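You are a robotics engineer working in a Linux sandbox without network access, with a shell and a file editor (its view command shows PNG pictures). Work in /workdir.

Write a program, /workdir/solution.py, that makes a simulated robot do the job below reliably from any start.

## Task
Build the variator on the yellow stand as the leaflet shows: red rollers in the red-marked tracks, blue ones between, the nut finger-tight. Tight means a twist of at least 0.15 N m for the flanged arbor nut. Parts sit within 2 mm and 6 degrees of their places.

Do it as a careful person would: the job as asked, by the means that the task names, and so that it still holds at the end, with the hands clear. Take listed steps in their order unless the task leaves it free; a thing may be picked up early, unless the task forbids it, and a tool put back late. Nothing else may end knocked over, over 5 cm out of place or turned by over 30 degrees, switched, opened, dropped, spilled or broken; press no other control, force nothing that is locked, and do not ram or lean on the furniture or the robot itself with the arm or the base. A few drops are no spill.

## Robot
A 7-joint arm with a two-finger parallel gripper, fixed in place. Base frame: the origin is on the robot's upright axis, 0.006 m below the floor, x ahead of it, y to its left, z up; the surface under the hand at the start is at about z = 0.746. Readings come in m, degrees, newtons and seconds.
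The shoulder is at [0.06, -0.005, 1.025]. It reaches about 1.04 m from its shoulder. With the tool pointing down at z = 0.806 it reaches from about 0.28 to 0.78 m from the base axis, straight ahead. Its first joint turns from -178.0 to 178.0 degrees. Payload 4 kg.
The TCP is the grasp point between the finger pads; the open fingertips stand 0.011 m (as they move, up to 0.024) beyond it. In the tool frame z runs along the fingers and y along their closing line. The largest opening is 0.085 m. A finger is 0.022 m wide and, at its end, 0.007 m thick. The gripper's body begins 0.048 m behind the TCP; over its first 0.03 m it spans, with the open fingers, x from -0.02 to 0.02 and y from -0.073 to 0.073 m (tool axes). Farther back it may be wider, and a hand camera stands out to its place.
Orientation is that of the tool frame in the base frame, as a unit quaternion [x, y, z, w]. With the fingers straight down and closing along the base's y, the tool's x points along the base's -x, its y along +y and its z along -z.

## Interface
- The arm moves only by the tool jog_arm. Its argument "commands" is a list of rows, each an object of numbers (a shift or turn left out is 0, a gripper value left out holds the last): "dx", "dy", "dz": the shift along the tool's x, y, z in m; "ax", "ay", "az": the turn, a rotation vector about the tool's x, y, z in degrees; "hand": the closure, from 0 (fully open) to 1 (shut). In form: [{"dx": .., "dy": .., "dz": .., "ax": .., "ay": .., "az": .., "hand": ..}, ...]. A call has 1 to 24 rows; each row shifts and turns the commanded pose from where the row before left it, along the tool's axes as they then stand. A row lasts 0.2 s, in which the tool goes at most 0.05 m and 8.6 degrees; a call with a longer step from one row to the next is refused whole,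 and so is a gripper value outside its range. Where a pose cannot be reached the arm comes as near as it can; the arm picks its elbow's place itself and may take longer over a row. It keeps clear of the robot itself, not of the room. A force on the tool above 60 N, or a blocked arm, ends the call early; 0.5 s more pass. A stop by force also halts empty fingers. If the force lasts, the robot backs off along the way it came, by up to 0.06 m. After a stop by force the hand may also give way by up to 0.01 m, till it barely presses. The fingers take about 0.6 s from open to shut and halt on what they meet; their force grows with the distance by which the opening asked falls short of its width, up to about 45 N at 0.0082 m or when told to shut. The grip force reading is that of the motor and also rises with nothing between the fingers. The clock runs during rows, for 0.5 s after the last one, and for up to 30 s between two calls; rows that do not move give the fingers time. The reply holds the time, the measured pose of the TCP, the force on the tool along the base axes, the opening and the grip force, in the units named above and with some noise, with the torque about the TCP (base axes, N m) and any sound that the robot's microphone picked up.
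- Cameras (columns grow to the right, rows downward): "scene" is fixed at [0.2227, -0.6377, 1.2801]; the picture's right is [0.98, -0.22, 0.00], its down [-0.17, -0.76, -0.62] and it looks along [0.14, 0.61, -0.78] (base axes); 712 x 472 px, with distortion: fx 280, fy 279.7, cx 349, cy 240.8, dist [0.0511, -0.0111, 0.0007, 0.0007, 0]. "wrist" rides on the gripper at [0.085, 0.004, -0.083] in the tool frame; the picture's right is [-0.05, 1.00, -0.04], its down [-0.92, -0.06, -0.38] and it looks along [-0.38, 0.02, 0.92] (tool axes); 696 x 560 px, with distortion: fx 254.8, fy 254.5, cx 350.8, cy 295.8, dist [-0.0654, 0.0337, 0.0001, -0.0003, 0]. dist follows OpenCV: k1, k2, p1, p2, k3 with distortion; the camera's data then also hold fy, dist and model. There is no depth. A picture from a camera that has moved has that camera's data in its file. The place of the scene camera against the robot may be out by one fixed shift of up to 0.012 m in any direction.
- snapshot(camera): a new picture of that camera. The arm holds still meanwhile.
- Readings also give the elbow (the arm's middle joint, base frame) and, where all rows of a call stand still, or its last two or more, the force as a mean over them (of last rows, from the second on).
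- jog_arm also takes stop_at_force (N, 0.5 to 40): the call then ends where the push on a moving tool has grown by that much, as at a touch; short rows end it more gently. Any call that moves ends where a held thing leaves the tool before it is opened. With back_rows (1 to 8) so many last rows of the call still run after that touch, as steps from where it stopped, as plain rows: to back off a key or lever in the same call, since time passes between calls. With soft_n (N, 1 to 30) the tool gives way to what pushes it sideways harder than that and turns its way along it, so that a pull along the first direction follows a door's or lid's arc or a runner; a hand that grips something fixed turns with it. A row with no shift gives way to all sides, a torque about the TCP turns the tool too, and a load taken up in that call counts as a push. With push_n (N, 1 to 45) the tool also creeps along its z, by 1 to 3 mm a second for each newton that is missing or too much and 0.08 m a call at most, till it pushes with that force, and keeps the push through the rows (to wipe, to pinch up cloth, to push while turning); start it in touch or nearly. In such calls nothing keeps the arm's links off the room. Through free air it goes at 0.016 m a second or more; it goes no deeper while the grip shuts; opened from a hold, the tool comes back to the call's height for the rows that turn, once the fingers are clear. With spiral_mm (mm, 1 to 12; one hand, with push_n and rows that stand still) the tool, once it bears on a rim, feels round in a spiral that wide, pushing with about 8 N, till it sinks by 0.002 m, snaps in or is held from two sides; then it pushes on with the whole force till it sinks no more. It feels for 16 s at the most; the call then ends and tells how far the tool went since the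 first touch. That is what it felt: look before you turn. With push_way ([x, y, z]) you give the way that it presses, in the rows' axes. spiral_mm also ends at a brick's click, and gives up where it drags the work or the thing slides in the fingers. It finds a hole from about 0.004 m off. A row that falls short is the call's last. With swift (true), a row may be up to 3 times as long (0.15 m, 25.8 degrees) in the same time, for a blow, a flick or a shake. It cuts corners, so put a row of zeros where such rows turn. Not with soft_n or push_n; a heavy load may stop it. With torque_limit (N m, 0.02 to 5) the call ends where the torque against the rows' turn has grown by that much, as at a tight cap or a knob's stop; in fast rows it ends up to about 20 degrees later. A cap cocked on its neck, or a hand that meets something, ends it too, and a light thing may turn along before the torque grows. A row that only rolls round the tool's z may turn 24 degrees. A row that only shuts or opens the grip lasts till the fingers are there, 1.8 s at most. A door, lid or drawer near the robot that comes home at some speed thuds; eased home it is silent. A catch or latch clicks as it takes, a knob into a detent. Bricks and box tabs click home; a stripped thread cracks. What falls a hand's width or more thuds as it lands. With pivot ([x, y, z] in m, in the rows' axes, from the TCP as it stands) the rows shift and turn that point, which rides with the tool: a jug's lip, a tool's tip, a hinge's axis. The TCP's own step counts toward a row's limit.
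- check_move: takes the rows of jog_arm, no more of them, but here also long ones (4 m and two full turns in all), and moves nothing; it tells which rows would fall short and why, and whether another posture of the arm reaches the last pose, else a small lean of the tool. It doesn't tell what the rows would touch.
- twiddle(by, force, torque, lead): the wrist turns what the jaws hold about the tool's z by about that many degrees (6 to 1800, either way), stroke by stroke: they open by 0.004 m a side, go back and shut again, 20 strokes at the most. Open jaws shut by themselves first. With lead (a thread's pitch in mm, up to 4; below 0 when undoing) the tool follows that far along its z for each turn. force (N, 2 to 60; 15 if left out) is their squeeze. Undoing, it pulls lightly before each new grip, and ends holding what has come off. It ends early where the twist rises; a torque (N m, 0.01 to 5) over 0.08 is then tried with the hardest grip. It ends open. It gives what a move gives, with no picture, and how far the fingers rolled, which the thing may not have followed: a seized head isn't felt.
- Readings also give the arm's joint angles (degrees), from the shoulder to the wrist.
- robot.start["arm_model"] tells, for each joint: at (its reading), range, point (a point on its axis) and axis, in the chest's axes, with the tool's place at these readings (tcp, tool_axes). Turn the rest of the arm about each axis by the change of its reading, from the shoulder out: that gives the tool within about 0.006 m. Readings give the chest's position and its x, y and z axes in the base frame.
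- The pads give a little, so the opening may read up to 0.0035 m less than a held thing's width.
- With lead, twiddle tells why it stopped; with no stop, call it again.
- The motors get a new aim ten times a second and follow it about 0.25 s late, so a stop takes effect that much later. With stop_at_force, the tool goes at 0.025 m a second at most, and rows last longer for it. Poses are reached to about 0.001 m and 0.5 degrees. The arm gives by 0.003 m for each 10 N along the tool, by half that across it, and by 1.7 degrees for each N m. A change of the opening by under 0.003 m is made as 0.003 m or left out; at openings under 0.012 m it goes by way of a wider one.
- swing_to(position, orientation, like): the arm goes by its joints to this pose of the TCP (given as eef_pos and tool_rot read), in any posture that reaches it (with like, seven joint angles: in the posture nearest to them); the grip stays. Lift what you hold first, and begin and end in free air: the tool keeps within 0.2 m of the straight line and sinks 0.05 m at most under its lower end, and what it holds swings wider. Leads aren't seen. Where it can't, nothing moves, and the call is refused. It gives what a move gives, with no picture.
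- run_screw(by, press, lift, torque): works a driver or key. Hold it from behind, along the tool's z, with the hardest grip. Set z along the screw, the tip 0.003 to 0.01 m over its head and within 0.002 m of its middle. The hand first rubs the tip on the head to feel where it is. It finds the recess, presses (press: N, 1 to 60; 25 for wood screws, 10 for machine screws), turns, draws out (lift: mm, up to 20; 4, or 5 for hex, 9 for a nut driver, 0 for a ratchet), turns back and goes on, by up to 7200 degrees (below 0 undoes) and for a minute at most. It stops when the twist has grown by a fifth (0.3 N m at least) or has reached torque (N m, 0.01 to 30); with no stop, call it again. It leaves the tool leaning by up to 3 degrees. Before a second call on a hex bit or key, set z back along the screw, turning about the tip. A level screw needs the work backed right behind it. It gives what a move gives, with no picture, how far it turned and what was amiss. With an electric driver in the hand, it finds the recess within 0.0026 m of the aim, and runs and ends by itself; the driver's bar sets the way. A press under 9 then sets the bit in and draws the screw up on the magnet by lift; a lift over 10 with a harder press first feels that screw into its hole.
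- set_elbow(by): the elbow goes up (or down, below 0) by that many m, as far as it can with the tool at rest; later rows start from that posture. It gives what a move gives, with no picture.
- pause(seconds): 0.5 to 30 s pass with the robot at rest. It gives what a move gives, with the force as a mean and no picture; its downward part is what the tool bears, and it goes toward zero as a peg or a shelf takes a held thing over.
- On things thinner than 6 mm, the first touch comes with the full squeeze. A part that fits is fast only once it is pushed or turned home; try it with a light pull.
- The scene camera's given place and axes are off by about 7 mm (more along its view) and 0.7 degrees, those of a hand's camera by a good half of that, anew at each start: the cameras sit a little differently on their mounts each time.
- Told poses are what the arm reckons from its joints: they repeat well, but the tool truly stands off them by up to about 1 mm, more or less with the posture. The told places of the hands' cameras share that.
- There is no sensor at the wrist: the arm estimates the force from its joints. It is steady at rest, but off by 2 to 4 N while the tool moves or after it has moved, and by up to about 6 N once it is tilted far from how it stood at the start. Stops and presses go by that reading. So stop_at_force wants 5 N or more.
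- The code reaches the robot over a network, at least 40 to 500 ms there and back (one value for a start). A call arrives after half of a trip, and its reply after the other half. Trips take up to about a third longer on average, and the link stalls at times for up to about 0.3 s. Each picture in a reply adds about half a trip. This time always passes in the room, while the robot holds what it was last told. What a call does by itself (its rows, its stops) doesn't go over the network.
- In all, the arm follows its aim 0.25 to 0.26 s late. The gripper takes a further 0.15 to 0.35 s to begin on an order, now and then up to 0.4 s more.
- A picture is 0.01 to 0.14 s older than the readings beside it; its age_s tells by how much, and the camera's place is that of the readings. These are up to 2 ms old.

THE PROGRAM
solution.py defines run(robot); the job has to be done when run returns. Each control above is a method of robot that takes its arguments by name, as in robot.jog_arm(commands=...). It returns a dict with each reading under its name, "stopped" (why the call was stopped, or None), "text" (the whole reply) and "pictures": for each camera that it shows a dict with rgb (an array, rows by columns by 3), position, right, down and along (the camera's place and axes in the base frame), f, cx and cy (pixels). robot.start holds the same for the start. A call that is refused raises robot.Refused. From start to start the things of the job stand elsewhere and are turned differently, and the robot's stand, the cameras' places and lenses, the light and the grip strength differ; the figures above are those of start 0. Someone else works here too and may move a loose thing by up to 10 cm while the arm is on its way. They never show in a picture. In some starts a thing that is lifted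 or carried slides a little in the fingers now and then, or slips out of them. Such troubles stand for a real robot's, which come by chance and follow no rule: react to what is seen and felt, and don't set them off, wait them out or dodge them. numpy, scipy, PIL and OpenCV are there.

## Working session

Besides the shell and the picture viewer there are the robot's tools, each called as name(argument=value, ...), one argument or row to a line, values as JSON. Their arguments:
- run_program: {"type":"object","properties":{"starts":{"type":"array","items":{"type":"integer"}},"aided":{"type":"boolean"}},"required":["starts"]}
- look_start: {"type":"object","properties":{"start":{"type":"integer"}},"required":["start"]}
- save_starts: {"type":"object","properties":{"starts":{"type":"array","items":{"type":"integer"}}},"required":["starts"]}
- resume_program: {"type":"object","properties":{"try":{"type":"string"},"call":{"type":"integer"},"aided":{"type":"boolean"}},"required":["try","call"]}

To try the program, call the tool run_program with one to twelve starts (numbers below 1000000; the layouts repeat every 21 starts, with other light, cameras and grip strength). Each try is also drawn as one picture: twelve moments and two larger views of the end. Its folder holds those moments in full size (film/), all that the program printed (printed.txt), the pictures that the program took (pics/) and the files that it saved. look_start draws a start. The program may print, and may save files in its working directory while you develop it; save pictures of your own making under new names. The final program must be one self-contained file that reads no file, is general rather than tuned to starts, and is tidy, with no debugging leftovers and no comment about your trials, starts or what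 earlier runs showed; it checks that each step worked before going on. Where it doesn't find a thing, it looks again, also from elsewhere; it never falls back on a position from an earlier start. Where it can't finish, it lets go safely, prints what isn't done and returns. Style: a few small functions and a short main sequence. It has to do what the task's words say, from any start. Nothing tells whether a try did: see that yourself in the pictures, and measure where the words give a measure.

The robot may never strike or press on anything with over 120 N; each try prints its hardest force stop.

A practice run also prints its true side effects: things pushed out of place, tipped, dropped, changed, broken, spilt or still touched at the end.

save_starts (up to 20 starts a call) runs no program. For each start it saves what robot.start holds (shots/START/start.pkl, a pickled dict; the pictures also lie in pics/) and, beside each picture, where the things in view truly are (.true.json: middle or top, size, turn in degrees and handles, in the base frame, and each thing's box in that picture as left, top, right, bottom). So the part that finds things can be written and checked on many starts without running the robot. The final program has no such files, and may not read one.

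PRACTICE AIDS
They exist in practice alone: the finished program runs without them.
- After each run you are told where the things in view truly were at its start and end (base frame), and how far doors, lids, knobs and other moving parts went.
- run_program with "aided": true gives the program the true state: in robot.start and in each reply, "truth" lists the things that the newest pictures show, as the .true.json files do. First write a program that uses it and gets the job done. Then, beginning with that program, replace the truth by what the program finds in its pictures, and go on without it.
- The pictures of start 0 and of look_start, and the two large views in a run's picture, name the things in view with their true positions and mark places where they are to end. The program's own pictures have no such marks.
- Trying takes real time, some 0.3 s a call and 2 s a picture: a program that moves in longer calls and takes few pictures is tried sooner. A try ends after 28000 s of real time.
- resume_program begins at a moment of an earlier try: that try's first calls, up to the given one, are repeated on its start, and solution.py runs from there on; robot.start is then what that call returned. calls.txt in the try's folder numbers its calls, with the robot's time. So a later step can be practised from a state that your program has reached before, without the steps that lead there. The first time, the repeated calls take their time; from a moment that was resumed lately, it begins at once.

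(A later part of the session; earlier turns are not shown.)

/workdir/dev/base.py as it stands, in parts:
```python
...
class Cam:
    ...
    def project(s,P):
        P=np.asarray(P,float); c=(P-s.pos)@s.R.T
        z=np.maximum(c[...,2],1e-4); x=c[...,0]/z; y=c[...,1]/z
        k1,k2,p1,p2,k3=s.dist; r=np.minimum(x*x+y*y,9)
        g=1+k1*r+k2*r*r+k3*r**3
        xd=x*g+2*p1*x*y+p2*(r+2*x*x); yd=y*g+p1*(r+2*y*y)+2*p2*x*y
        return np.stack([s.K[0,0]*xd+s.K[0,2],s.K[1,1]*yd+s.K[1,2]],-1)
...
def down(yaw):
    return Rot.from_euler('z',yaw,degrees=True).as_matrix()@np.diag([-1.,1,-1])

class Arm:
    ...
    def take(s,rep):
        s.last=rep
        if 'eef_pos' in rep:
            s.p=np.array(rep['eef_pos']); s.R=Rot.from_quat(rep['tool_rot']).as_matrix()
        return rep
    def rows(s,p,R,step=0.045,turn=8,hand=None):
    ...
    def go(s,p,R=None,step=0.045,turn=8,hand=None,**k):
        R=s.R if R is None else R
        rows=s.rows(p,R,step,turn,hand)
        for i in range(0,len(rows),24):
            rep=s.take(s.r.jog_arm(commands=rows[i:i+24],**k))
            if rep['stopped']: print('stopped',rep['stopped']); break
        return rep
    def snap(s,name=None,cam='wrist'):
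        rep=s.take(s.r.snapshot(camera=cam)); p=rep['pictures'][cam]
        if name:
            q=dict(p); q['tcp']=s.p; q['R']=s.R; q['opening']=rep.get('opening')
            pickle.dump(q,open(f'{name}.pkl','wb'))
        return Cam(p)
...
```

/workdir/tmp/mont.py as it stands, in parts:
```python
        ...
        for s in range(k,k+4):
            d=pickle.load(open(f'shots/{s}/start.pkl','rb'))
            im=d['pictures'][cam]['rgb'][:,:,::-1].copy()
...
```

View /workdir/tmp/b.png

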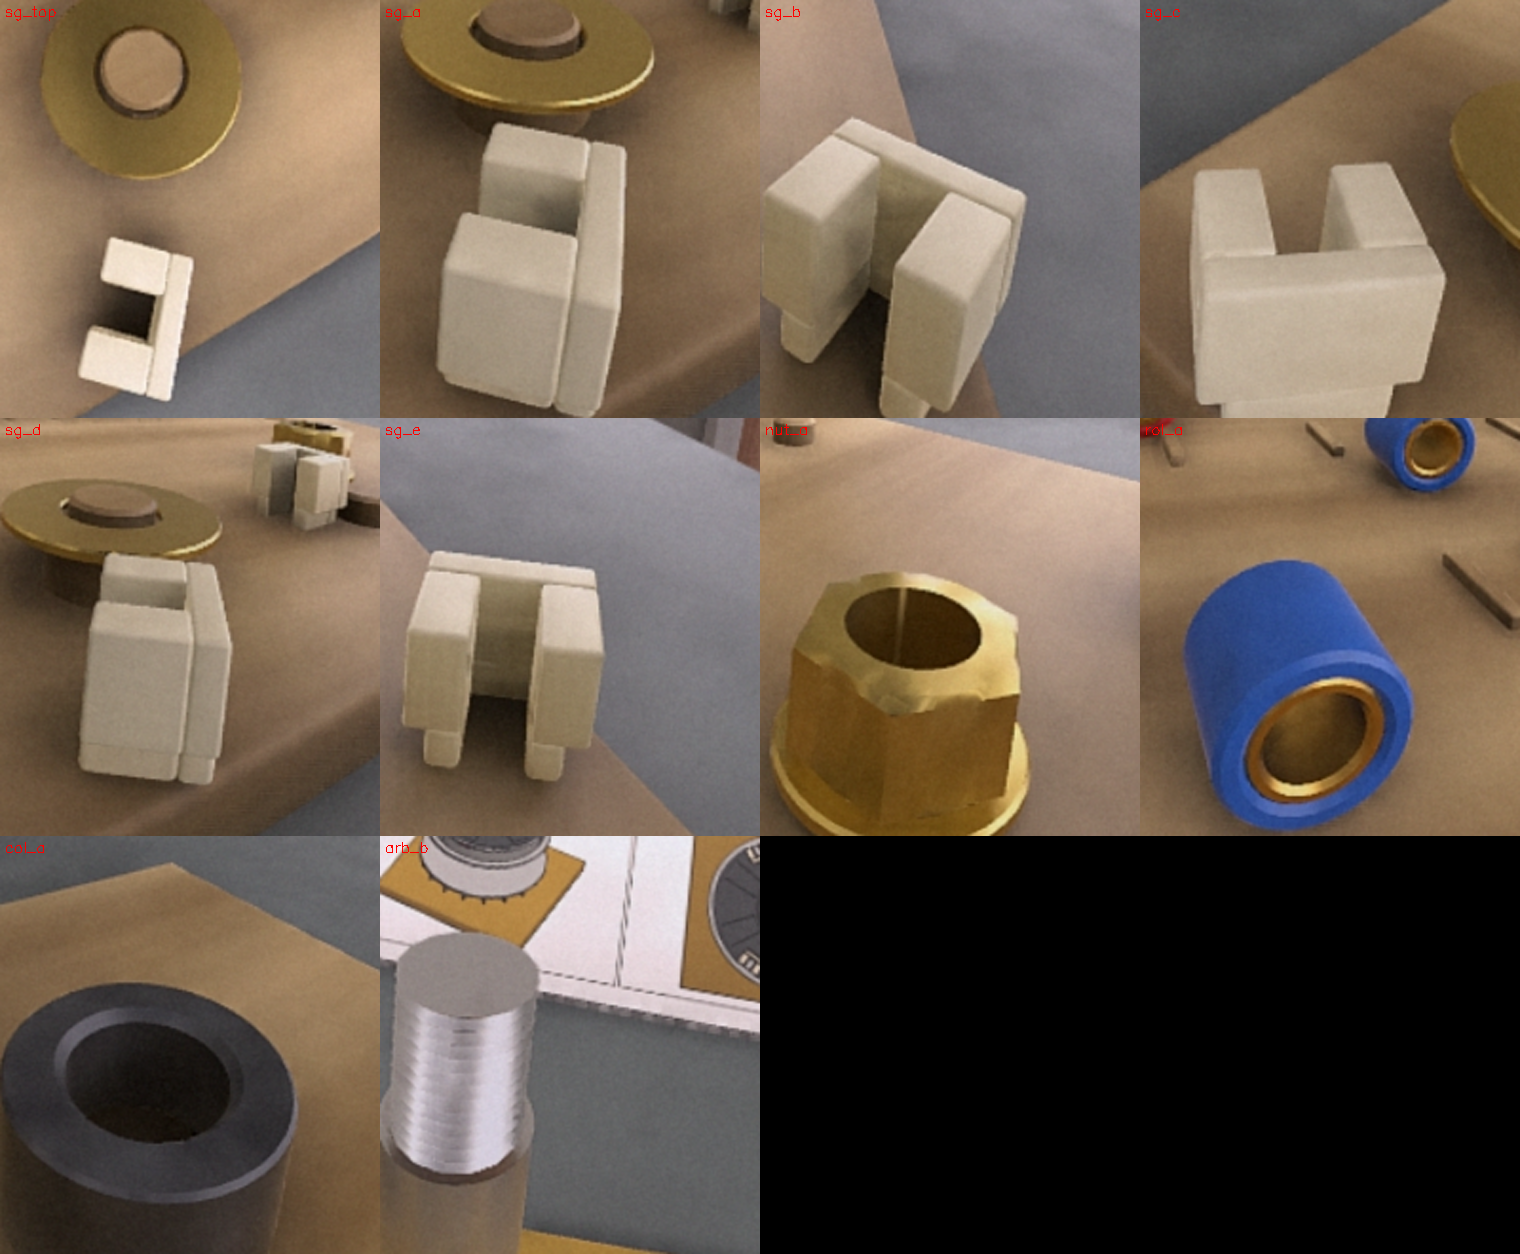

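View /workdir/tmp/a.png

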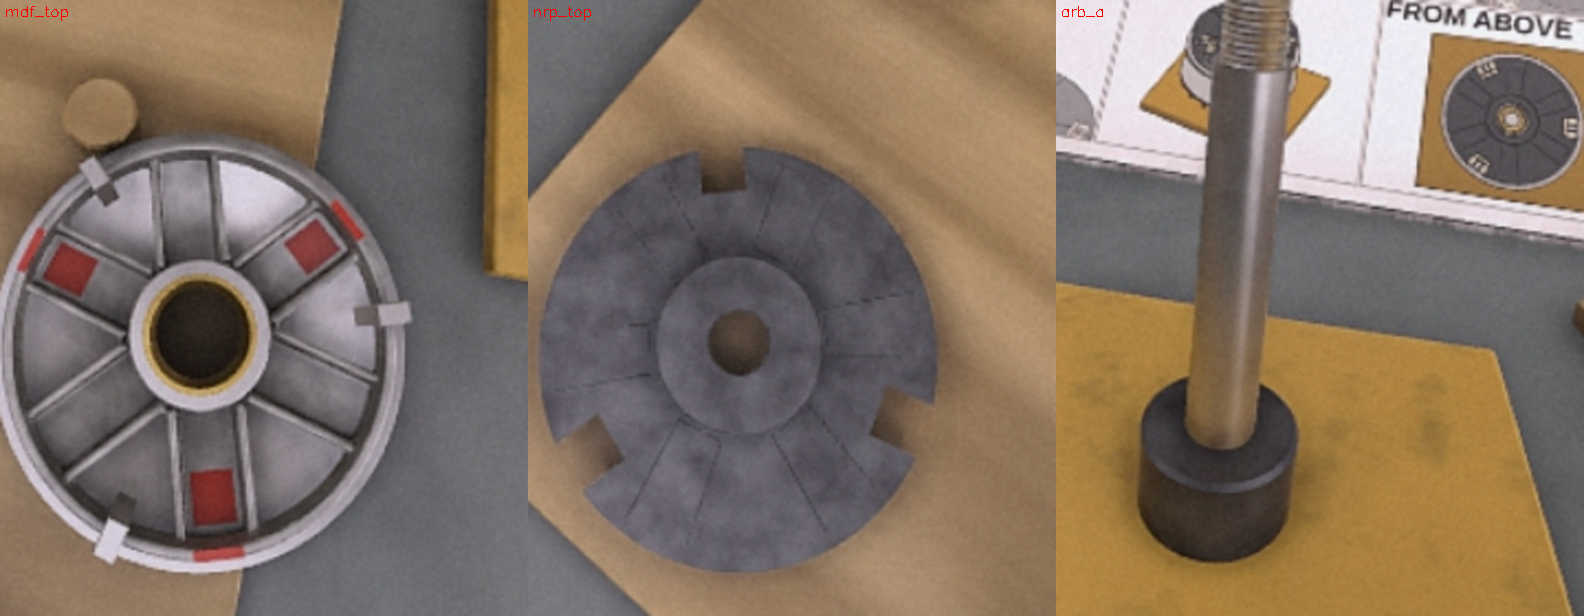

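save_starts(
  starts=[21,22,23,24,25,26,27,28,29,30,31,32,33,34,35,36,37,38,39,40],
)

```text
shots/21: start.pkl, pics/000_scene.true.json, pics/000_wrist.true.json
shots/22: start.pkl, pics/000_scene.true.json, pics/000_wrist.true.json
shots/23: start.pkl, pics/000_scene.true.json, pics/000_wrist.true.json
shots/24: start.pkl, pics/000_scene.true.json, pics/000_wrist.true.json
shots/25: start.pkl, pics/000_scene.true.json, pics/000_wrist.true.json
shots/26: start.pkl, pics/000_scene.true.json, pics/000_wrist.true.json
shots/27: start.pkl, pics/000_scene.true.json, pics/000_wrist.true.json
shots/28: start.pkl, pics/000_scene.true.json, pics/000_wrist.true.json
shots/29: start.pkl, pics/000_scene.true.json, pics/000_wrist.true.json
shots/30: start.pkl, pics/000_scene.true.json, pics/000_wrist.true.json
shots/31: start.pkl, pics/000_scene.true.json, pics/000_wrist.true.json
shots/32: start.pkl, pics/000_scene.true.json, pics/000_wrist.true.json
shots/33: start.pkl, pics/000_scene.true.json, pics/000_wrist.true.json
shots/34: start.pkl, pics/000_scene.true.json, pics/000_wrist.true.json
shots/35: start.pkl, pics/000_scene.true.json, pics/000_wrist.true.json
shots/36: start.pkl, pics/000_scene.true.json, pics/000_wrist.true.json
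shots/37: start.pkl, pics/000_scene.true.json, pics/000_wrist.true.json
shots/38: start.pkl, pics/000_scene.true.json, pics/000_wrist.true.json
shots/39: start.pkl, pics/000_scene.true.json, pics/000_wrist.true.json
shots/40: start.pkl, pics/000_scene.true.json, pics/000_wrist.true.json
```

```bash
cd /workdir && cat > tmp/lay.py <<'E'
import json,numpy as np,pickle
def things(s):
    th={}
    for c in ['scene','wrist']:
        for t in json.load(open(f'shots/{s}/pics/000_{c}.true.json'))['things']:
            th.setdefault((t['name'],tuple(t['centre'])),t)
    return list(th.values())
for s in range(20):
    A,B=things(s),things(s+21)
    out=[]
    for a in A:
        c=[b for b in B if b['name']==a['name']]
        if c:
            b=min(c,key=lambda b:np.linalg.norm(np.subtract(b['centre'],a['centre'])))
            out.append(np.subtract(b['centre'],a['centre']))
    out=np.array(out)*1000
    d=pickle.load(open(f'shots/{s+21}/start.pkl','rb'))
    P=np.array([a['centre'][:2] for a in A if a['size'][0]<0.05]); D=np.linalg.norm(P[:,None]-P,axis=2)+np.eye(len(P))
    print(s,'shift',np.median(out,0).round(),'max',np.abs(out-np.median(out,0)).max().round(),A[0]['size'][0],B[0]['size'][0],[(b['name'][:12],b['tilt']) for b in B if b['tilt']>3],'f',d['pictures']['wrist']['f'],'mind',D.min().round(3), 'rmax',max(np.hypot(*a['centre'][:2]) for a in A).round(3))
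E
python3 tmp/lay.py
```

```text
0 shift [0. 0. 0.] max 1.0 0.108 0.108 [] f 209.8 mind 0.038 rmax 0.653
1 shift [0. 0. 0.] max 0.0 0.107 0.107 [] f 231.6 mind 0.046 rmax 0.857
2 shift [0. 0. 0.] max 1.0 0.112 0.112 [] f 247.2 mind 0.035 rmax 0.8
3 shift [0. 0. 0.] max 55.0 0.111 0.111 [] f 255.9 mind 0.038 rmax 0.777
4 shift [0. 0. 0.] max 0.0 0.111 0.111 [] f 216.3 mind 0.018 rmax 0.8
5 shift [0. 0. 0.] max 0.0 0.103 0.103 [('finned drive', 7)] f 236.6 mind 0.032 rmax 0.821
6 shift [0. 0. 0.] max 0.0 0.111 0.111 [('red weight r', 90)] f 283.0 mind 0.029 rmax 0.824
7 shift [0. 0. 0.] max 209.0 0.104 0.104 [('finned drive', 8)] f 246.6 mind 0.034 rmax 0.88
8 shift [0. 0. 0.] max 1.0 0.11 0.11 [] f 251.9 mind 0.033 rmax 0.708
9 shift [0. 0. 0.] max 0.0 0.11 0.11 [] f 247.7 mind 0.033 rmax 0.766
10 shift [0. 0. 0.] max 67.0 0.11 0.11 [] f 284.1 mind 0.03 rmax 0.793
11 shift [0. 0. 0.] max 1.0 0.11 0.11 [] f 299.0 mind 0.038 rmax 0.784
12 shift [0. 0. 0.] max 0.0 0.112 0.112 [] f 258.2 mind 0.036 rmax 0.802
13 shift [0. 0. 0.] max 0.0 0.103 0.103 [] f 249.2 mind 0.036 rmax 0.784
14 shift [0. 0. 0.] max 0.0 0.105 0.105 [('finned drive', 7)] f 211.0 mind 0.036 rmax 0.771
15 shift [0. 0. 0.] max 0.0 0.104 0.104 [] f 265.5 mind 0.033 rmax 0.738
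16 shift [0. 0. 0.] max 0.0 0.106 0.106 [('finned drive', 8)] f 210.7 mind 0.035 rmax 0.823
17 shift [0. 0. 0.] max 1.0 0.111 0.111 [('finned drive', 8)] f 246.9 mind 0.042 rmax 0.734
18 shift [0. 0. 0.] max 0.0 0.104 0.104 [] f 226.5 mind 0.03 rmax 0.82
19 shift [0. 0. 0.] max 1.0 0.112 0.112 [('short spacer', 38)] f 225.5 mind 0.042 rmax 0.749
```

```bash
cd /workdir && cat >> dev/base.py <<'E'

def ortho(c,x0,x1,y0,y1,z,res=0.001,img=None):
    """rows along -x (top = far), columns along -y"""
    X,Y=np.meshgrid(np.arange(x1,x0,-res),np.arange(y1,y0,-res),indexing='ij')
    uv=c.project(np.stack([X,Y,np.full_like(X,z)],-1)).astype(np.float32)
    return cv2.remap(c.rgb if img is None else img,uv[...,0],uv[...,1],cv2.INTER_CUBIC),X,Y
E
cat > tmp/t.py <<'E'
import sys; sys.path.insert(0,'dev')
from base import *
import json
def things(s):
    th={}
    for k in (s,s+21):
      for c in ['scene','wrist']:
        for t in json.load(open(f'shots/{k}/pics/000_{c}.true.json'))['things']:
            if not any(t['name']==o['name'] and np.linalg.norm(np.subtract(t['centre'],o['centre']))<0.004 for o in th.values()):
                th.setdefault((t['name'],tuple(t['centre'])),t)
    return list(th.values())
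plot=np.full((700,1300,3),255,np.uint8)
col={'finned':(150,150,150),'brass':(0,200,200),'long':(0,160,0),'movable':(200,0,200),'red':(0,0,255),'blue':(255,0,0),'notched':(0,0,0),'slide':(255,200,0),'short':(60,60,60),'arbor':(180,180,255),'flanged':(0,128,255)}
ST={}
for s in list(range(20))+list(range(21,41)):
    d=pickle.load(open(f'shots/{s}/start.pkl','rb'))
    res=[]
    for n in ('scene','wrist'):
        c=Cam(d['pictures'][n])
        im,X,Y=ortho(c,-0.3,0.9,-0.9,0.9,0.752,0.004)
        f=im.astype(np.float32)
        yel=(np.minimum(f[...,0],1.4*f[...,1])-f[...,2])/(f.max(2)+40)
        sc=cv2.blur(yel,(31,31))
        i=np.unravel_index(sc.argmax(),sc.shape)
        far=np.hypot(X-X[i],Y-Y[i])>0.13
        res.append((X[i],Y[i],sc[i],sc[far].max()))
    res=np.array(res)
    S=res[np.argmax(res[:,2]+[0,0.05]),:2]; ST[s]=S
    if s<20:
        az=np.arctan2(S[1],S[0]-0.06)
        T=things(s)
        far=max(T,key=lambda t:np.hypot(t['centre'][0]-0.06,t['centre'][1]))
        print(s,res.ravel().round(2),'az',np.degrees(az).round(),'r',np.hypot(S[0]-0.06,S[1]).round(2),len(T),far['name'][:6],np.hypot(far['centre'][0]-0.06,far['centre'][1]).round(2))
        for t in T:
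            p=np.array(t['centre'][:2])-S; v=p@[np.cos(az),np.sin(az)]; u=p@[-np.sin(az),np.cos(az)]
            cv2.circle(plot,(int(650-u*1000),int(350-v*1000)),5,col.get(t['name'].split()[0],(0,255,0)),-1)
    else: print(s,res[:,2:].ravel().round(2),np.linalg.norm(S-ST[s-21]).round(3),end=';')
for k in range(-6,7): cv2.line(plot,(650+k*100,0),(650+k*100,700),(220,220,220)); cv2.line(plot,(0,350+k*100),(1300,350+k*100),(220,220,220))
cv2.circle(plot,(650,350),70,(0,200,255),2)
cv2.imwrite('tmp/a.png',cv2.resize(plot,None,fx=.7,fy=.7,interpolation=cv2.INTER_AREA))
pickle.dump({s:things(s) for s in range(20)},open('dev/truth.pkl','wb'))
E
python3 tmp/t.py
```

```text
0 [ 0.36 -0.37  0.49  0.3   0.36 -0.36  0.5   0.33] az -51.0 r 0.47 16 red we 0.63
1 [ 0.5  -0.5   0.53  0.36  0.48 -0.51  0.49  0.38] az -50.0 r 0.66 16 finned 0.8
2 [ 0.42 -0.47  0.48  0.38  0.41 -0.47  0.57  0.4 ] az -54.0 r 0.59 16 finned 0.74
3 [ 0.39 -0.52  0.55  0.31  0.38 -0.49  0.55  0.34] az -57.0 r 0.59 17 slide  0.76
4 [ 0.36 -0.44  0.46  0.29  0.36 -0.44  0.48  0.28] az -56.0 r 0.53 16 slide  0.78
5 [ 0.48 -0.38  0.54  0.36  0.48 -0.39  0.57  0.38] az -43.0 r 0.57 16 slide  0.79
6 [ 0.41 -0.47  0.49  0.38  0.4  -0.5   0.44  0.33] az -54.0 r 0.59 17 red we 0.8
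7 [ 0.35 -0.54  0.46  0.34  0.35 -0.54  0.47  0.27] az -61.0 r 0.61 19 slide  0.87
8 [ 0.32 -0.52  0.43  0.31  0.34 -0.49  0.51  0.35] az -61.0 r 0.56 17 blue w 0.7
9 [ 0.56 -0.4   0.51  0.37  0.56 -0.37  0.53  0.39] az -37.0 r 0.62 16 red we 0.73
10 [ 0.42 -0.46  0.58  0.37  0.42 -0.45  0.56  0.36] az -51.0 r 0.58 18 slide  0.77
11 [ 0.52 -0.36  0.47  0.29  0.54 -0.38  0.44  0.22] az -38.0 r 0.61 16 slide  0.75
12 [ 0.45 -0.54  0.56  0.4   0.45 -0.55  0.53  0.31] az -54.0 r 0.67 16 slide  0.77
13 [ 0.46 -0.5   0.48  0.32  0.45 -0.5   0.49  0.3 ] az -52.0 r 0.64 16 red we 0.76
14 [ 0.38 -0.52  0.41  0.33  0.57 -0.32  0.35  0.35] az -59.0 r 0.61 16 finned 0.72
15 [ 0.49 -0.09  0.43  0.31  0.48 -0.09  0.48  0.41] az -12.0 r 0.43 16 slide  0.69
16 [ 0.53 -0.41  0.44  0.31  0.53 -0.41  0.51  0.32] az -41.0 r 0.62 17 finned 0.77
17 [ 0.39 -0.44  0.56  0.31  0.38 -0.4   0.56  0.31] az -52.0 r 0.51 16 red we 0.71
18 [ 0.56 -0.46  0.37  0.27  0.57 -0.42  0.3   0.16] az -43.0 r 0.68 16 finned 0.76
19 [ 0.4  -0.41  0.54  0.23  0.41 -0.39  0.51  0.25] az -48.0 r 0.52 16 slide  0.73
21 [0.55 0.41 0.52 0.35] 0.009;22 [0.45 0.29 0.49 0.3 ] 0.016;23 [0.43 0.31 0.43 0.27] 0.013;24 [0.49 0.29 0.55 0.37] 0.009;25 [0.41 0.33 0.41 0.31] 0.011;26 [0.59 0.4  0.58 0.4 ] 0.009;27 [0.47 0.44 0.42 0.38] 0.008;28 [0.53 0.31 0.44 0.26] 0.029;29 [0.48 0.28 0.54 0.34] 0.009;30 [0.44 0.27 0.39 0.23] 0.041;31 [0.53 0.32 0.59 0.35] 0.004;32 [0.54 0.29 0.58 0.33] 0.012;33 [0.45 0.34 0.46 0.31] 0.009;34 [0.48 0.35 0.3  0.27] 0.012;35 [0.49 0.38 0.48 0.38] 0.018;36 [0.48 0.38 0.44 0.34] 0.006;37 [0.43 0.34 0.39 0.28] 0.009;38 [0.48 0.31 0.53 0.31] 0.014;39 [0.5  0.37 0.41 0.4 ] 0.057;40 [0.45 0.32 0.49 0.32] 0.0;
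```

View /workdir/tmp/a.png

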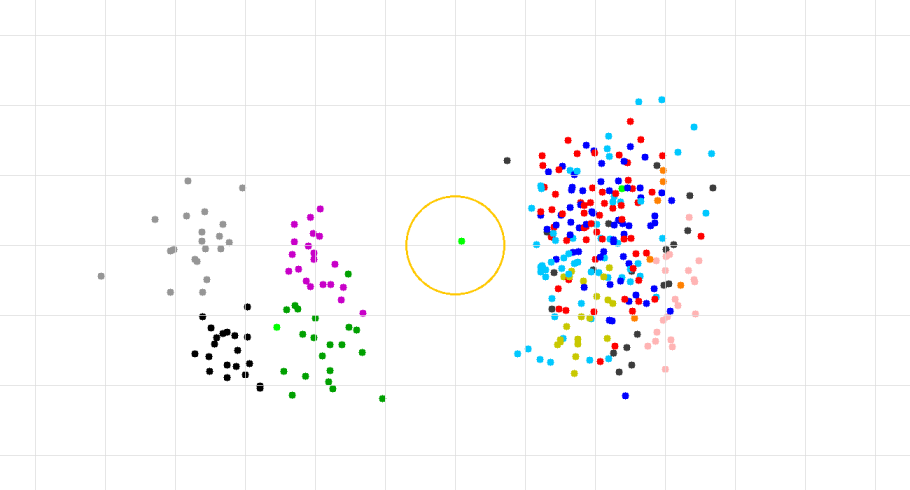

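```bash
cd /workdir && cat >> dev/base.py <<'E'

SH=np.array([0.06,0,1.025]); L1,L2,L3=0.4208,0.3143,0.3095
def posture(p,R):
    w=p-L3*R[:,2]-SH; q1=np.arctan2(w[1],w[0]); d=min(np.linalg.norm(w),L1+L2-1e-4)
    q4=np.arccos((d*d-L1*L1-L2*L2)/(2*L1*L2))
    q2=np.arctan2(np.hypot(w[0],w[1]),w[2])-np.arctan2(L2*np.sin(q4),L1+L2*np.cos(q4))
    F=Rot.from_euler('ZY',[q1,q2+q4]).as_matrix()
    a,b,c=Rot.from_matrix(F.T@R).as_euler('ZYZ')
    return np.degrees([q1,q2,0,q4,-a,b,(-c)%(2*np.pi)-np.pi])
def swing(a,p,R):
    q=np.clip(posture(np.array(p),R),-170,170)
    r=a.take(a.r.swing_to(position=[float(x) for x in p],orientation=[float(x) for x in Rot.from_matrix(R).as_quat()],like=[float(x) for x in q]))
    return r
def lean(az,t):
    return Rot.from_rotvec(-t*np.array([-np.sin(np.radians(az)),np.cos(np.radians(az)),0]),degrees=True).as_matrix()
def azim(p): return np.degrees(np.arctan2(p[1],p[0]-SH[0]))
def rough_stand(pics):
    best=None
    for n,p in pics.items():
        im,X,Y=ortho(Cam(p),-0.3,0.9,-0.9,0.9,0.752,0.004)
        f=im.astype(np.float32)
        yel=(np.minimum(f[...,0],1.4*f[...,1])-f[...,2])/(f.max(2)+40)
        sc=cv2.blur(yel,(31,31))-0.7*cv2.blur(yel,(61,61))
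        i=np.unravel_index(sc.argmax(),sc.shape)
        if best is None or sc[i]>best[0]: best=(sc[i],np.array([X[i],Y[i],0.752]))
    return best[1]
E
cat > dev/ex2.py <<'E'
def aim(a,target,dist,rel,tilt,side=0,beta=12):
    az=azim(target)
    for t in range(tilt,60,3):
        R=lean(az,t)@lean(az+90,side)@down(az+rel)
        ray=R@np.array([-np.sin(np.radians(beta)),0,np.cos(np.radians(beta))])
        p=target-ray*dist-R@a.cam_t
        if np.linalg.norm(p-L3*R[:,2]-SH)<0.715: break
    r=swing(a,p,R)
    return p,R,r
def run(robot):
    a=Arm(robot)
    S=rough_stand(robot.start['pictures'])
    aim(a,S,0.34,180,0)
    rep=robot.snapshot(camera='wrist'); a.snap('c0')
    S=rough_stand(rep['pictures'])
    T=S+[0,0,0.05]
    for i,(rel,tilt,side,d) in enumerate([(45,0,0,0.22),(135,0,0,0.22),(225,0,0,0.22),(315,0,0,0.22),(180,45,0,0.2),(180,10,30,0.22),(180,10,-30,0.22)]):
        p,R,r=aim(a,T,d,rel,tilt,side,18)
        a.snap(f'c{i+1}')
        if i==1 and TEST:
            print(posture(p,R),r['joint angles'],r['time'])
            for k in range(4):
                print((a.p-p)*1000,Rot.from_matrix(a.R@R.T).as_rotvec(degrees=True),a.last['contact_force'])
                a.go(p,R)
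    az=np.radians(azim(S)); v=np.array([np.cos(az),np.sin(az),0]); u=np.array([-v[1],v[0],0])
    for i,(du,dv) in enumerate([(0.18,0.05),(0.38,0.02),(0.36,-0.14),(0.14,-0.13),(-0.12,-0.13),(-0.32,-0.10),(-0.32,0.08),(-0.14,0.08)]):
        p,R,r=aim(a,S+du*u+dv*v,0.32,180,12)
        a.snap(f's{i}')
TEST=True
E
cat dev/base.py dev/ex2.py > solution.py
```

```text
(no output)
```

run_program(
  starts=[6,7],
)

```text
start 6: the program crashed; ended at 21 s after 7 calls; force stops 0; side effects: none; picture: runs/007_start6/film.png
truly, at the start (base frame, m): finned drive face middle [0.695, -0.235, 0.766], turned 87.0 degrees; brass shim middle [0.202, -0.533, 0.761], turned -129.0 degrees; long sliding boss middle [0.427, -0.203, 0.771], turned -169.0 degrees; movable drive face middle [0.456, -0.316, 0.771], turned -4.0 degrees; red weight roller middle [0.352, -0.647, 0.76], turned -105.0 degrees; blue weight roller middle [0.28, -0.597, 0.76], turned 51.0 degrees; red weight roller middle [0.132, -0.579, 0.76], turned -108.0 degrees; blue weight roller middle [0.294, -0.668, 0.76], turned -133.0 degrees; red weight roller middle [0.311, -0.763, 0.749], turned 140.0 degrees; blue weight roller middle [0.235, -0.684, 0.76], turned -128.0 degrees; notched ramp plate middle [0.539, -0.145, 0.768], turned -9.0 degrees; slide guide middle [0.254, -0.662, 0.758], turned 33.0 degrees; slide guide middle [0.175, -0.578, 0.758], turned 55.0 degrees; slide guide middle [0.189, -0.503, 0.758], turned 13.0 degrees; short spacer collar middle [0.243, -0.735, 0.757], turned -101.0 degrees; flanged arbor nut middle [0.172, -0.621, 0.758], turned -108.0 degrees
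truly, at the end (base frame, m): finned drive face middle [0.695, -0.235, 0.766], turned 87.0 degrees; brass shim middle [0.202, -0.533, 0.761], turned -129.0 degrees; long sliding boss middle [0.427, -0.203, 0.771], turned -169.0 degrees; movable drive face middle [0.456, -0.316, 0.771], turned -4.0 degrees; red weight roller middle [0.352, -0.647, 0.76], turned -105.0 degrees; blue weight roller middle [0.28, -0.597, 0.76], turned 51.0 degrees; red weight roller middle [0.132, -0.579, 0.76], turned -108.0 degrees; blue weight roller middle [0.294, -0.668, 0.76], turned -133.0 degrees; blue weight roller middle [0.235, -0.684, 0.76], turned -128.0 degrees; notched ramp plate middle [0.539, -0.145, 0.768], turned -9.0 degrees; slide guide middle [0.254, -0.662, 0.758], turned 33.0 degrees; slide guide middle [0.175, -0.578, 0.758], turned 55.0 degrees; slide guide middle [0.189, -0.503, 0.758], turned 13.0 degrees; short spacer collar middle [0.243, -0.735, 0.757], turned -101.0 degrees; arbor washer middle [0.118, -0.64, 0.761], turned 48.0 degrees; flanged arbor nut middle [0.172, -0.621, 0.758], turned -108.0 degrees
[-53.9669  43.5103   0.      63.5763  -0.      72.9134 -45.7606] [-54.8, 43.5, -1.8, 63.6, 1.5, 72.9, -46.6] 21.2
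Traceback (most recent call last):
  File "solution.py", line 123, in run
    print((a.p-p)*1000,Rot.from_matrix(a.R@R.T).as_rotvec(degrees=True),a.last['contact_force'])
                                                                        ~~~~~~^^^^^^^^^^^^^^^^^
KeyError: 'contact_force'

start 7: the program crashed; ended at 21 s after 7 calls; force stops 0; side effects: none; picture: runs/007_start7/film.png
truly, at the start (base frame, m): finned drive face middle [0.677, -0.282, 0.769], turned -111.0 degrees; brass shim middle [0.166, -0.579, 0.766], turned -125.0 degrees; long sliding boss middle [0.417, -0.362, 0.775], turned -44.0 degrees; movable drive face middle [0.532, -0.399, 0.775], turned 133.0 degrees; red weight roller middle [0.192, -0.757, 0.765], turned 75.0 degrees; blue weight roller middle [0.233, -0.662, 0.765], turned 46.0 degrees; red weight roller middle [0.17, -0.699, 0.765], turned -88.0 degrees; blue weight roller middle [0.285, -0.692, 0.765], turned -123.0 degrees; red weight roller middle [0.191, -0.672, 0.765], turned -27.0 degrees; blue weight roller middle [0.25, -0.706, 0.765], turned -31.0 degrees; notched ramp plate middle [0.5, -0.226, 0.772], turned -164.0 degrees; slide guide middle [0.149, -0.65, 0.764], turned -29.0 degrees; slide guide middle [0.221, -0.567, 0.755], turned 137.0 degrees; slide guide middle [0.192, -0.859, 0.755], turned 152.0 degrees; short spacer collar middle [0.245, -0.615, 0.763], turned 92.0 degrees; arbor washer middle [0.076, -0.671, 0.766], turned -122.0 degrees
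truly, at the end (base frame, m): brass shim middle [0.166, -0.579, 0.766], turned -125.0 degrees; long sliding boss middle [0.417, -0.362, 0.775], turned -44.0 degrees; movable drive face middle [0.532, -0.399, 0.775], turned 133.0 degrees; red weight roller middle [0.192, -0.757, 0.765], turned 75.0 degrees; blue weight roller middle [0.233, -0.662, 0.765], turned 46.0 degrees; red weight roller middle [0.17, -0.699, 0.765], turned -88.0 degrees; blue weight roller middle [0.285, -0.692, 0.765], turned -123.0 degrees; red weight roller middle [0.191, -0.672, 0.765], turned -27.0 degrees; blue weight roller middle [0.25, -0.706, 0.765], turned -31.0 degrees; notched ramp plate middle [0.5, -0.226, 0.772], turned -164.0 degrees; slide guide middle [0.149, -0.65, 0.764], turned -29.0 degrees; slide guide middle [0.221, -0.567, 0.755], turned 137.0 degrees; slide guide middle [0.192, -0.859, 0.755], turned 152.0 degrees; short spacer collar middle [0.245, -0.615, 0.763], turned 92.0 degrees; arbor washer middle [0.076, -0.671, 0.766], turned -122.0 degrees; flanged arbor nut middle [0.128, -0.73, 0.763], turned -18.0 degrees
[-62.2205  44.9247   0.      61.2279  -0.      73.8474 -46.0474] [-61.9, 45.1, 1.0, 60.8, -0.6, 74.3, -45.6] 20.7
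Traceback (most recent call last):
  File "solution.py", line 123, in run
    print((a.p-p)*1000,Rot.from_matrix(a.R@R.T).as_rotvec(degrees=True),a.last['contact_force'])
                                                                        ~~~~~~^^^^^^^^^^^^^^^^^
KeyError: 'contact_force'
```

```bash
cd /workdir && python3 - <<'E'
s=open('dev/base.py').read()
s=s.replace("""        s.last=rep
        if 'eef_pos' in rep:
""","""        if 'eef_pos' in rep:
            s.last=rep
""")
open('dev/base.py','w').write(s)
s=open('dev/ex2.py').read()
s=s.replace("""    rep=robot.snapshot(camera='wrist'); a.snap('c0')
    S=rough_stand(rep['pictures'])""","""    a.snap('c0')
    S=rough_stand({'w':pickle.load(open('c0.pkl','rb'))})""")
open('dev/ex2.py','w').write(s)
E
cat dev/base.py dev/ex2.py > solution.py
```

```text
(no output)
```

run_program(
  starts=[6,7,4],
)

```text
start 6: the program ran to its end; ended at 77 s after 36 calls; force stops 0; side effects: none; picture: runs/008_start6/film.png
truly, at the start (base frame, m): finned drive face middle [0.695, -0.235, 0.766], turned 87.0 degrees; brass shim middle [0.202, -0.533, 0.761], turned -129.0 degrees; long sliding boss middle [0.427, -0.203, 0.771], turned -169.0 degrees; movable drive face middle [0.456, -0.316, 0.771], turned -4.0 degrees; red weight roller middle [0.352, -0.647, 0.76], turned -105.0 degrees; blue weight roller middle [0.28, -0.597, 0.76], turned 51.0 degrees; red weight roller middle [0.132, -0.579, 0.76], turned -108.0 degrees; blue weight roller middle [0.294, -0.668, 0.76], turned -133.0 degrees; red weight roller middle [0.311, -0.763, 0.749], turned 140.0 degrees; blue weight roller middle [0.235, -0.684, 0.76], turned -128.0 degrees; notched ramp plate middle [0.539, -0.145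, 0.768], turned -9.0 degrees; slide guide middle [0.254, -0.662, 0.758], turned 33.0 degrees; slide guide middle [0.175, -0.578, 0.758], turned 55.0 degrees; slide guide middle [0.189, -0.503, 0.758], turned 13.0 degrees; short spacer collar middle [0.243, -0.735, 0.757], turned -101.0 degrees; flanged arbor nut middle [0.172, -0.621, 0.758], turned -108.0 degrees
truly, at the end (base frame, m): finned drive face middle [0.695, -0.235, 0.766], turned 87.0 degrees; brass shim middle [0.202, -0.533, 0.761], turned -129.0 degrees; long sliding boss middle [0.427, -0.203, 0.771], turned -169.0 degrees; movable drive face middle [0.456, -0.316, 0.771], turned -4.0 degrees; red weight roller middle [0.352, -0.647, 0.76], turned -105.0 degrees; blue weight roller middle [0.28, -0.597, 0.76], turned 51.0 degrees; red weight roller middle [0.132, -0.579, 0.76], turned -108.0 degrees; blue weight roller middle [0.294, -0.668, 0.76], turned -133.0 degrees; red weight roller middle [0.311, -0.763, 0.749], turned 140.0 degrees; blue weight roller middle [0.235, -0.684, 0.76], turned -128.0 degrees; notched ramp plate middle [0.539, -0.145, 0.768], turned -9.0 degrees; slide guide middle [0.254, -0.662, 0.758], turned 33.0 degrees; slide guide middle [0.175, -0.578, 0.758], turned 55.0 degrees; slide guide middle [0.189, -0.503, 0.758], turned 13.0 degrees; short spacer collar middle [0.243, -0.735, 0.757], turned -101.0 degrees; arbor washer middle [0.118, -0.64, 0.761], turned 48.0 degrees
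[-53.9669  43.5103   0.      63.5763  -0.      72.9134 -45.7606] [-54.3, 43.6, -0.6, 63.4, 0.5, 73.1, -46.2] 21.0
[ 0.2479  0.1345 -0.1388] [ 0.0137  0.1615 -0.2505] [0.2, 0.1, 1.3]
[0.2479 0.0345 0.1612] [0.0137 0.1615 0.2339] [0.2, -0.3, 1.6]
[-0.9521  0.3345  0.0612] [ 0.0464 -0.4107  0.2339] [-0.3, -0.4, 1.7]
[ 0.3479 -1.0655  0.4612] [-0.0739  0.0876 -0.2505] [0.2, 0.1, 2.0]

start 7: the program ran to its end; ended at 74 s after 36 calls; force stops 0; side effects: none; picture: runs/008_start7/film.png
truly, at the start (base frame, m): finned drive face middle [0.677, -0.282, 0.769], turned -111.0 degrees; brass shim middle [0.166, -0.579, 0.766], turned -125.0 degrees; long sliding boss middle [0.417, -0.362, 0.775], turned -44.0 degrees; movable drive face middle [0.532, -0.399, 0.775], turned 133.0 degrees; red weight roller middle [0.192, -0.757, 0.765], turned 75.0 degrees; blue weight roller middle [0.233, -0.662, 0.765], turned 46.0 degrees; red weight roller middle [0.17, -0.699, 0.765], turned -88.0 degrees; blue weight roller middle [0.285, -0.692, 0.765], turned -123.0 degrees; red weight roller middle [0.191, -0.672, 0.765], turned -27.0 degrees; blue weight roller middle [0.25, -0.706, 0.765], turned -31.0 degrees; notched ramp plate middle [0.5, -0.226, 0.772], turned -164.0 degrees; slide guide middle [0.149, -0.65, 0.764], turned -29.0 degrees; slide guide middle [0.221, -0.567, 0.755], turned 137.0 degrees; slide guide middle [0.192, -0.859, 0.755], turned 152.0 degrees; short spacer collar middle [0.245, -0.615, 0.763], turned 92.0 degrees; arbor washer middle [0.076, -0.671, 0.766], turned -122.0 degrees
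truly, at the end (base frame, m): finned drive face middle [0.677, -0.282, 0.769], turned -111.0 degrees; brass shim middle [0.166, -0.579, 0.766], turned -125.0 degrees; long sliding boss middle [0.417, -0.362, 0.775], turned -44.0 degrees; movable drive face middle [0.532, -0.399, 0.775], turned 133.0 degrees; red weight roller middle [0.192, -0.757, 0.765], turned 75.0 degrees; blue weight roller middle [0.233, -0.662, 0.765], turned 46.0 degrees; red weight roller middle [0.17, -0.699, 0.765], turned -88.0 degrees; blue weight roller middle [0.285, -0.692, 0.765], turned -123.0 degrees; red weight roller middle [0.191, -0.672, 0.765], turned -27.0 degrees; blue weight roller middle [0.25, -0.706, 0.765], turned -31.0 degrees; notched ramp plate middle [0.5, -0.226, 0.772], turned -164.0 degrees; slide guide middle [0.149, -0.65, 0.764], turned -29.0 degrees; slide guide middle [0.221, -0.567, 0.755], turned 137.0 degrees; slide guide middle [0.192, -0.859, 0.755], turned 152.0 degrees; short spacer collar middle [0.245, -0.615, 0.763], turned 92.0 degrees; arbor washer middle [0.076, -0.671, 0.766], turned -122.0 degrees
[-62.2205  44.9247   0.      61.2279  -0.      73.8474 -46.0474] [-61.9, 45.0, 0.9, 60.9, -0.7, 74.1, -45.4] 20.6
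[-0.0006 -0.5903  0.1956] [0.0928 0.0671 0.1289] [-1.0, 0.7, -0.9]
[ 0.5994  0.5097 -0.0044] [0.0928 0.0671 0.1289] [-1.6, 0.7, -0.6]
[-1.0006 -0.2903  0.6956] [-0.1443 -0.3871 -0.2838] [-1.0, 1.5, -0.6]
[ 0.6994  0.5097 -1.7044] [0.2114 0.2942 0.289 ] [-0.1, 1.3, -0.1]

start 4: the program ran to its end; ended at 84 s after 36 calls; force stops 0; side effects: none; picture: runs/008_start4/film.png
truly, at the start (base frame, m): finned drive face middle [0.733, -0.237, 0.757], turned 67.0 degrees; brass shim middle [0.196, -0.505, 0.752], turned -135.0 degrees; long sliding boss middle [0.498, -0.245, 0.762], turned 149.0 degrees; movable drive face middle [0.55, -0.362, 0.762], turned 151.0 degrees; red weight roller middle [0.19, -0.652, 0.751], turned 144.0 degrees; blue weight roller middle [0.261, -0.602, 0.751], turned 161.0 degrees; red weight roller middle [0.211, -0.612, 0.751], turned -114.0 degrees; blue weight roller middle [0.279, -0.666, 0.751], turned 133.0 degrees; red weight roller middle [0.232, -0.681, 0.751], turned 52.0 degrees; blue weight roller middle [0.291, -0.623, 0.751], turned -68.0 degrees; notched ramp plate middle [0.579, -0.108, 0.758], turned -129.0 degrees; slide guide middle [0.251, -0.76, 0.74], turned 173.0 degrees; slide guide middle [0.111, -0.554, 0.749], turned -23.0 degrees; slide guide middle [0.124, -0.567, 0.749], turned -143.0 degrees; short spacer collar middle [0.361, -0.586, 0.739], turned -34.0 degrees; arbor washer middle [0.096, -0.597, 0.752], turned 51.0 degrees
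truly, at the end (base frame, m): finned drive face middle [0.733, -0.237, 0.757], turned 67.0 degrees; brass shim middle [0.196, -0.505, 0.752], turned -135.0 degrees; long sliding boss middle [0.498, -0.245, 0.762], turned 149.0 degrees; movable drive face middle [0.55, -0.362, 0.762], turned 151.0 degrees; red weight roller middle [0.19, -0.652, 0.751], turned 144.0 degrees; blue weight roller middle [0.261, -0.602, 0.751], turned 161.0 degrees; red weight roller middle [0.211, -0.612, 0.751], turned -114.0 degrees; blue weight roller middle [0.279, -0.666, 0.751], turned 133.0 degrees; red weight roller middle [0.232, -0.681, 0.751], turned 52.0 degrees; blue weight roller middle [0.291, -0.623, 0.751], turned -68.0 degrees; notched ramp plate middle [0.579, -0.108, 0.758], turned -129.0 degrees; slide guide middle [0.251, -0.76, 0.74], turned 173.0 degrees; slide guide middle [0.111, -0.554, 0.749], turned -23.0 degrees; slide guide middle [0.124, -0.567, 0.749], turned -143.0 degrees; short spacer collar middle [0.361, -0.586, 0.739], turned -34.0 degrees; arbor washer middle [0.096, -0.597, 0.752], turned 51.0 degrees
[-54.964   36.6597   0.      76.901   -0.      66.4394 -46.346 ] [-55.3, 36.7, -0.3, 76.8, 0.2, 66.5, -46.3] 20.4
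[-0.0317 -0.3913 -0.1324] [0.016  0.1613 0.0258] [-1.5, 1.1, 0.7]
[-0.0317  0.7087 -0.0324] [0.016  0.1613 0.0258] [-1.6, 0.9, 1.0]
[-0.3317 -0.3913  0.0676] [ 0.0407 -0.4113  0.0258] [-1.4, 1.3, 0.9]
[-0.4317 -0.3913  0.2676] [0.016  0.1613 0.0258] [-1.9, 0.5, 1.0]
```

```bash
cd /workdir && cat > dev/ex3.py <<'E'
def run(robot):
    a=Arm(robot)
    R=down(90); p=np.array([0.4,-0.3,0.95])
    swing(a,p,R)
    def st(tag): print(tag,((a.p-p)*1000).round(1),Rot.from_matrix(a.R@R.T).as_rotvec(degrees=True).round(2),a.last['contact_force'],a.last['opening'],a.last['finger_force'],a.last['time'])
    def j(tag,*rows): a.take(robot.jog_arm(commands=list(rows))); st(tag)
    st('swing')
    for k in range(3): j('zero',{'dx':0})
    a.take(robot.pause(seconds=1)); st('pause')
    for k in range(10): j('dx.2',{'dx':0.0002})
    for k in range(8): j('dx-.2',{'dx':-0.0002})
    for k in range(5): j('az.15',{'az':0.15})
    for k in range(3):
        j('dz+20',{'dz':0.02}); j('dz-20',{'dz':-0.02})
    for h in (0.2,0.4,0.6,0.7,0.8,0.9,1): j(f'hand{h}',{'hand':h})
E
cat dev/base.py dev/ex3.py > solution.py
```

```text
(no output)
```

run_program(
  starts=[6],
)

```text
start 6: the program ran to its end; ended at 41 s after 41 calls; force stops 0; side effects: none; picture: runs/009_start6/film.png
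truly, at the start (base frame, m): finned drive face middle [0.695, -0.235, 0.766], turned 87.0 degrees; brass shim middle [0.202, -0.533, 0.761], turned -129.0 degrees; long sliding boss middle [0.427, -0.203, 0.771], turned -169.0 degrees; movable drive face middle [0.456, -0.316, 0.771], turned -4.0 degrees; red weight roller middle [0.352, -0.647, 0.76], turned -105.0 degrees; blue weight roller middle [0.28, -0.597, 0.76], turned 51.0 degrees; red weight roller middle [0.132, -0.579, 0.76], turned -108.0 degrees; blue weight roller middle [0.294, -0.668, 0.76], turned -133.0 degrees; red weight roller middle [0.311, -0.763, 0.749], turned 140.0 degrees; blue weight roller middle [0.235, -0.684, 0.76], turned -128.0 degrees; notched ramp plate middle [0.539, -0.145, 0.768], turned -9.0 degrees; slide guide middle [0.254, -0.662, 0.758], turned 33.0 degrees; slide guide middle [0.175, -0.578, 0.758], turned 55.0 degrees; slide guide middle [0.189, -0.503, 0.758], turned 13.0 degrees; short spacer collar middle [0.243, -0.735, 0.757], turned -101.0 degrees; flanged arbor nut middle [0.172, -0.621, 0.758], turned -108.0 degrees
truly, at the end (base frame, m): finned drive face middle [0.695, -0.235, 0.766], turned 87.0 degrees; brass shim middle [0.202, -0.533, 0.761], turned -129.0 degrees; long sliding boss middle [0.427, -0.203, 0.771], turned -169.0 degrees; movable drive face middle [0.456, -0.316, 0.771], turned -4.0 degrees; blue weight roller middle [0.28, -0.597, 0.76], turned 51.0 degrees; red weight roller middle [0.132, -0.579, 0.76], turned -108.0 degrees; blue weight roller middle [0.294, -0.668, 0.76], turned -133.0 degrees; blue weight roller middle [0.235, -0.684, 0.76], turned -128.0 degrees; notched ramp plate middle [0.539, -0.145, 0.768], turned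 -9.0 degrees; slide guide middle [0.189, -0.503, 0.758], turned 13.0 degrees; short spacer collar middle [0.243, -0.735, 0.757], turned -101.0 degrees; flanged arbor nut middle [0.172, -0.621, 0.758], turned -108.0 degrees; pulley board middle [0.533, -0.237, 0.757], turned -142.0 degrees; variator arbor middle [0.404, -0.488, 0.802], turned -139.0 degrees; variator leaflet middle [0.607, -0.659, 0.875], turned -143.0 degrees; roller board middle [0.225, -0.646, 0.753], turned -128.0 degrees
.3] 0.0853 0.1 12.6
dx.2 [-0.2 -1.3 -0.1] [-0.   -0.16 -0.32] [-0.4, -0.4, -0.2] 0.0853 0.1 13.4
dx.2 [-0.2 -1.3  0. ] [-0.   -0.16 -0.32] [-0.2, -0.5, -0.1] 0.0853 0.0 14.2
dx.2 [-0.2 -1.3  0. ] [-0.   -0.16 -0.32] [-0.2, -0.5, -0.1] 0.0853 0.1 15.1
dx.2 [-0.2 -1.3  0. ] [-0.   -0.16 -0.32] [-0.4, -0.6, -0.1] 0.0853 0.1 15.9
dx.2 [-0.2 -2.2 -0.1] [-0.   -0.16 -0.32] [-0.3, -0.8, -0.2] 0.0853 0.1 16.7
dx.2 [-0.2 -2.1 -0.1] [-0.   -0.16 -0.32] [-0.2, -0.8, -0.2] 0.0853 0.0 17.6
dx-.2 [-0.1 -2.2  0. ] [-0.   -0.16 -0.32] [-0.3, -0.8, -0.3] 0.0853 0.1 18.4
dx-.2 [-0.2 -2.1 -0.1] [-0.   -0.16 -0.32] [-0.2, -0.8, -0.3] 0.0853 0.1 19.4
dx-.2 [-0.1 -1.1  0. ] [-0.   -0.16 -0.32] [-0.3, -1.0, 0.0] 0.0853 0.1 20.2
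dx-.2 [-0.2 -1.2  0. ] [-0.   -0.16 -0.32] [-0.2, -1.0, -0.1] 0.0853 0.1 21.0
dx-.2 [-0.2 -1.1 -0.1] [-0.   -0.16 -0.32] [-0.2, -1.2, -0.1] 0.0853 0.0 21.8
dx-.2 [-0.2 -1.1  0. ] [-0.   -0.16 -0.32] [-0.2, -1.2, 0.0] 0.0853 0.1 22.7
dx-.2 [-0.2 -1.1  0. ] [-0.   -0.16 -0.32] [-0.4, -1.1, 0.0] 0.0853 0.0 23.5
dx-.2 [-0.2  0.   0.1] [-0.   -0.16 -0.32] [-0.4, -1.1, 0.3] 0.0853 0.1 24.3
az.15 [-0.3 -0.1  0.1] [-0.   -0.16 -0.32] [-0.5, -1.0, 0.3] 0.0853 0.1 25.1
az.15 [-0.3 -0.1  0.1] [-0.   -0.16 -0.32] [-0.4, -1.1, 0.3] 0.0853 0.0 26.0
az.15 [-0.3 -0.1  0.1] [-0.   -0.16 -0.32] [-0.5, -1.0, 0.4] 0.0853 0.1 26.8
az.15 [-0.3 -0.1  0.1] [-0.   -0.16 -0.81] [-0.1, -0.8, 0.1] 0.0853 0.1 27.6
az.15 [-0.3 -0.1  0.1] [-0.   -0.16 -0.81] [-0.2, -0.8, 0.1] 0.0853 0.0 28.4
dz+20 [  0.4  -0.3 -19.7] [-0.   -0.16 -0.65] [0.4, 0.1, 1.0] 0.0853 0.0 29.2
dz-20 [-0.2 -0.2  0.3] [-0.   -0.16 -0.81] [0.5, 0.1, -0.2] 0.0853 0.0 30.1
dz+20 [  0.1  -0.2 -20.4] [ 0.08 -0.08 -0.81] [-0.7, 0.0, 0.9] 0.0853 0.1 30.9
dz-20 [-0.2 -0.1  0.5] [-0.   -0.16 -0.81] [0.0, -0.7, 0.2] 0.0853 0.0 31.8
dz+20 [  0.4  -0.6 -20.2] [-0.   -0.16 -0.81] [-0.7, -1.4, 0.7] 0.0853 0.1 32.6
dz-20 [-0.4 -0.3 -0.1] [-0.   -0.16 -0.81] [-0.5, -0.5, 1.0] 0.0853 0.0 33.4
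hand0.2 [-0.4 -0.3 -0.1] [-0.   -0.16 -0.81] [-0.6, -0.4, 1.2] 0.068 0.0 34.7
hand0.4 [-0.4 -0.3 -0.1] [-0.   -0.16 -0.81] [-0.6, -0.5, 1.1] 0.0512 0.1 35.9
hand0.6 [-0.4 -0.3 -0.1] [-0.   -0.16 -0.81] [-0.6, -0.5, 1.0] 0.034 0.1 37.1
hand0.7 [-0.4 -0.3 -0.1] [-0.   -0.16 -0.81] [-0.6, -0.4, 1.1] 0.0252 0.2 38.3
hand0.8 [-0.4 -0.3 -0.1] [-0.   -0.16 -0.81] [-0.7, -0.5, 1.2] 0.0172 0.0 39.4
hand0.9 [-0.4 -0.3 -0.1] [-0.   -0.16 -0.81] [-0.6, -0.6, 1.2] 0.0084 0.1 40.4
hand1 [-0.4 -0.3 -0.1] [-0.   -0.16 -0.81] [-0.6, -0.6, 1.1] 0.0 19.9 41.4
```

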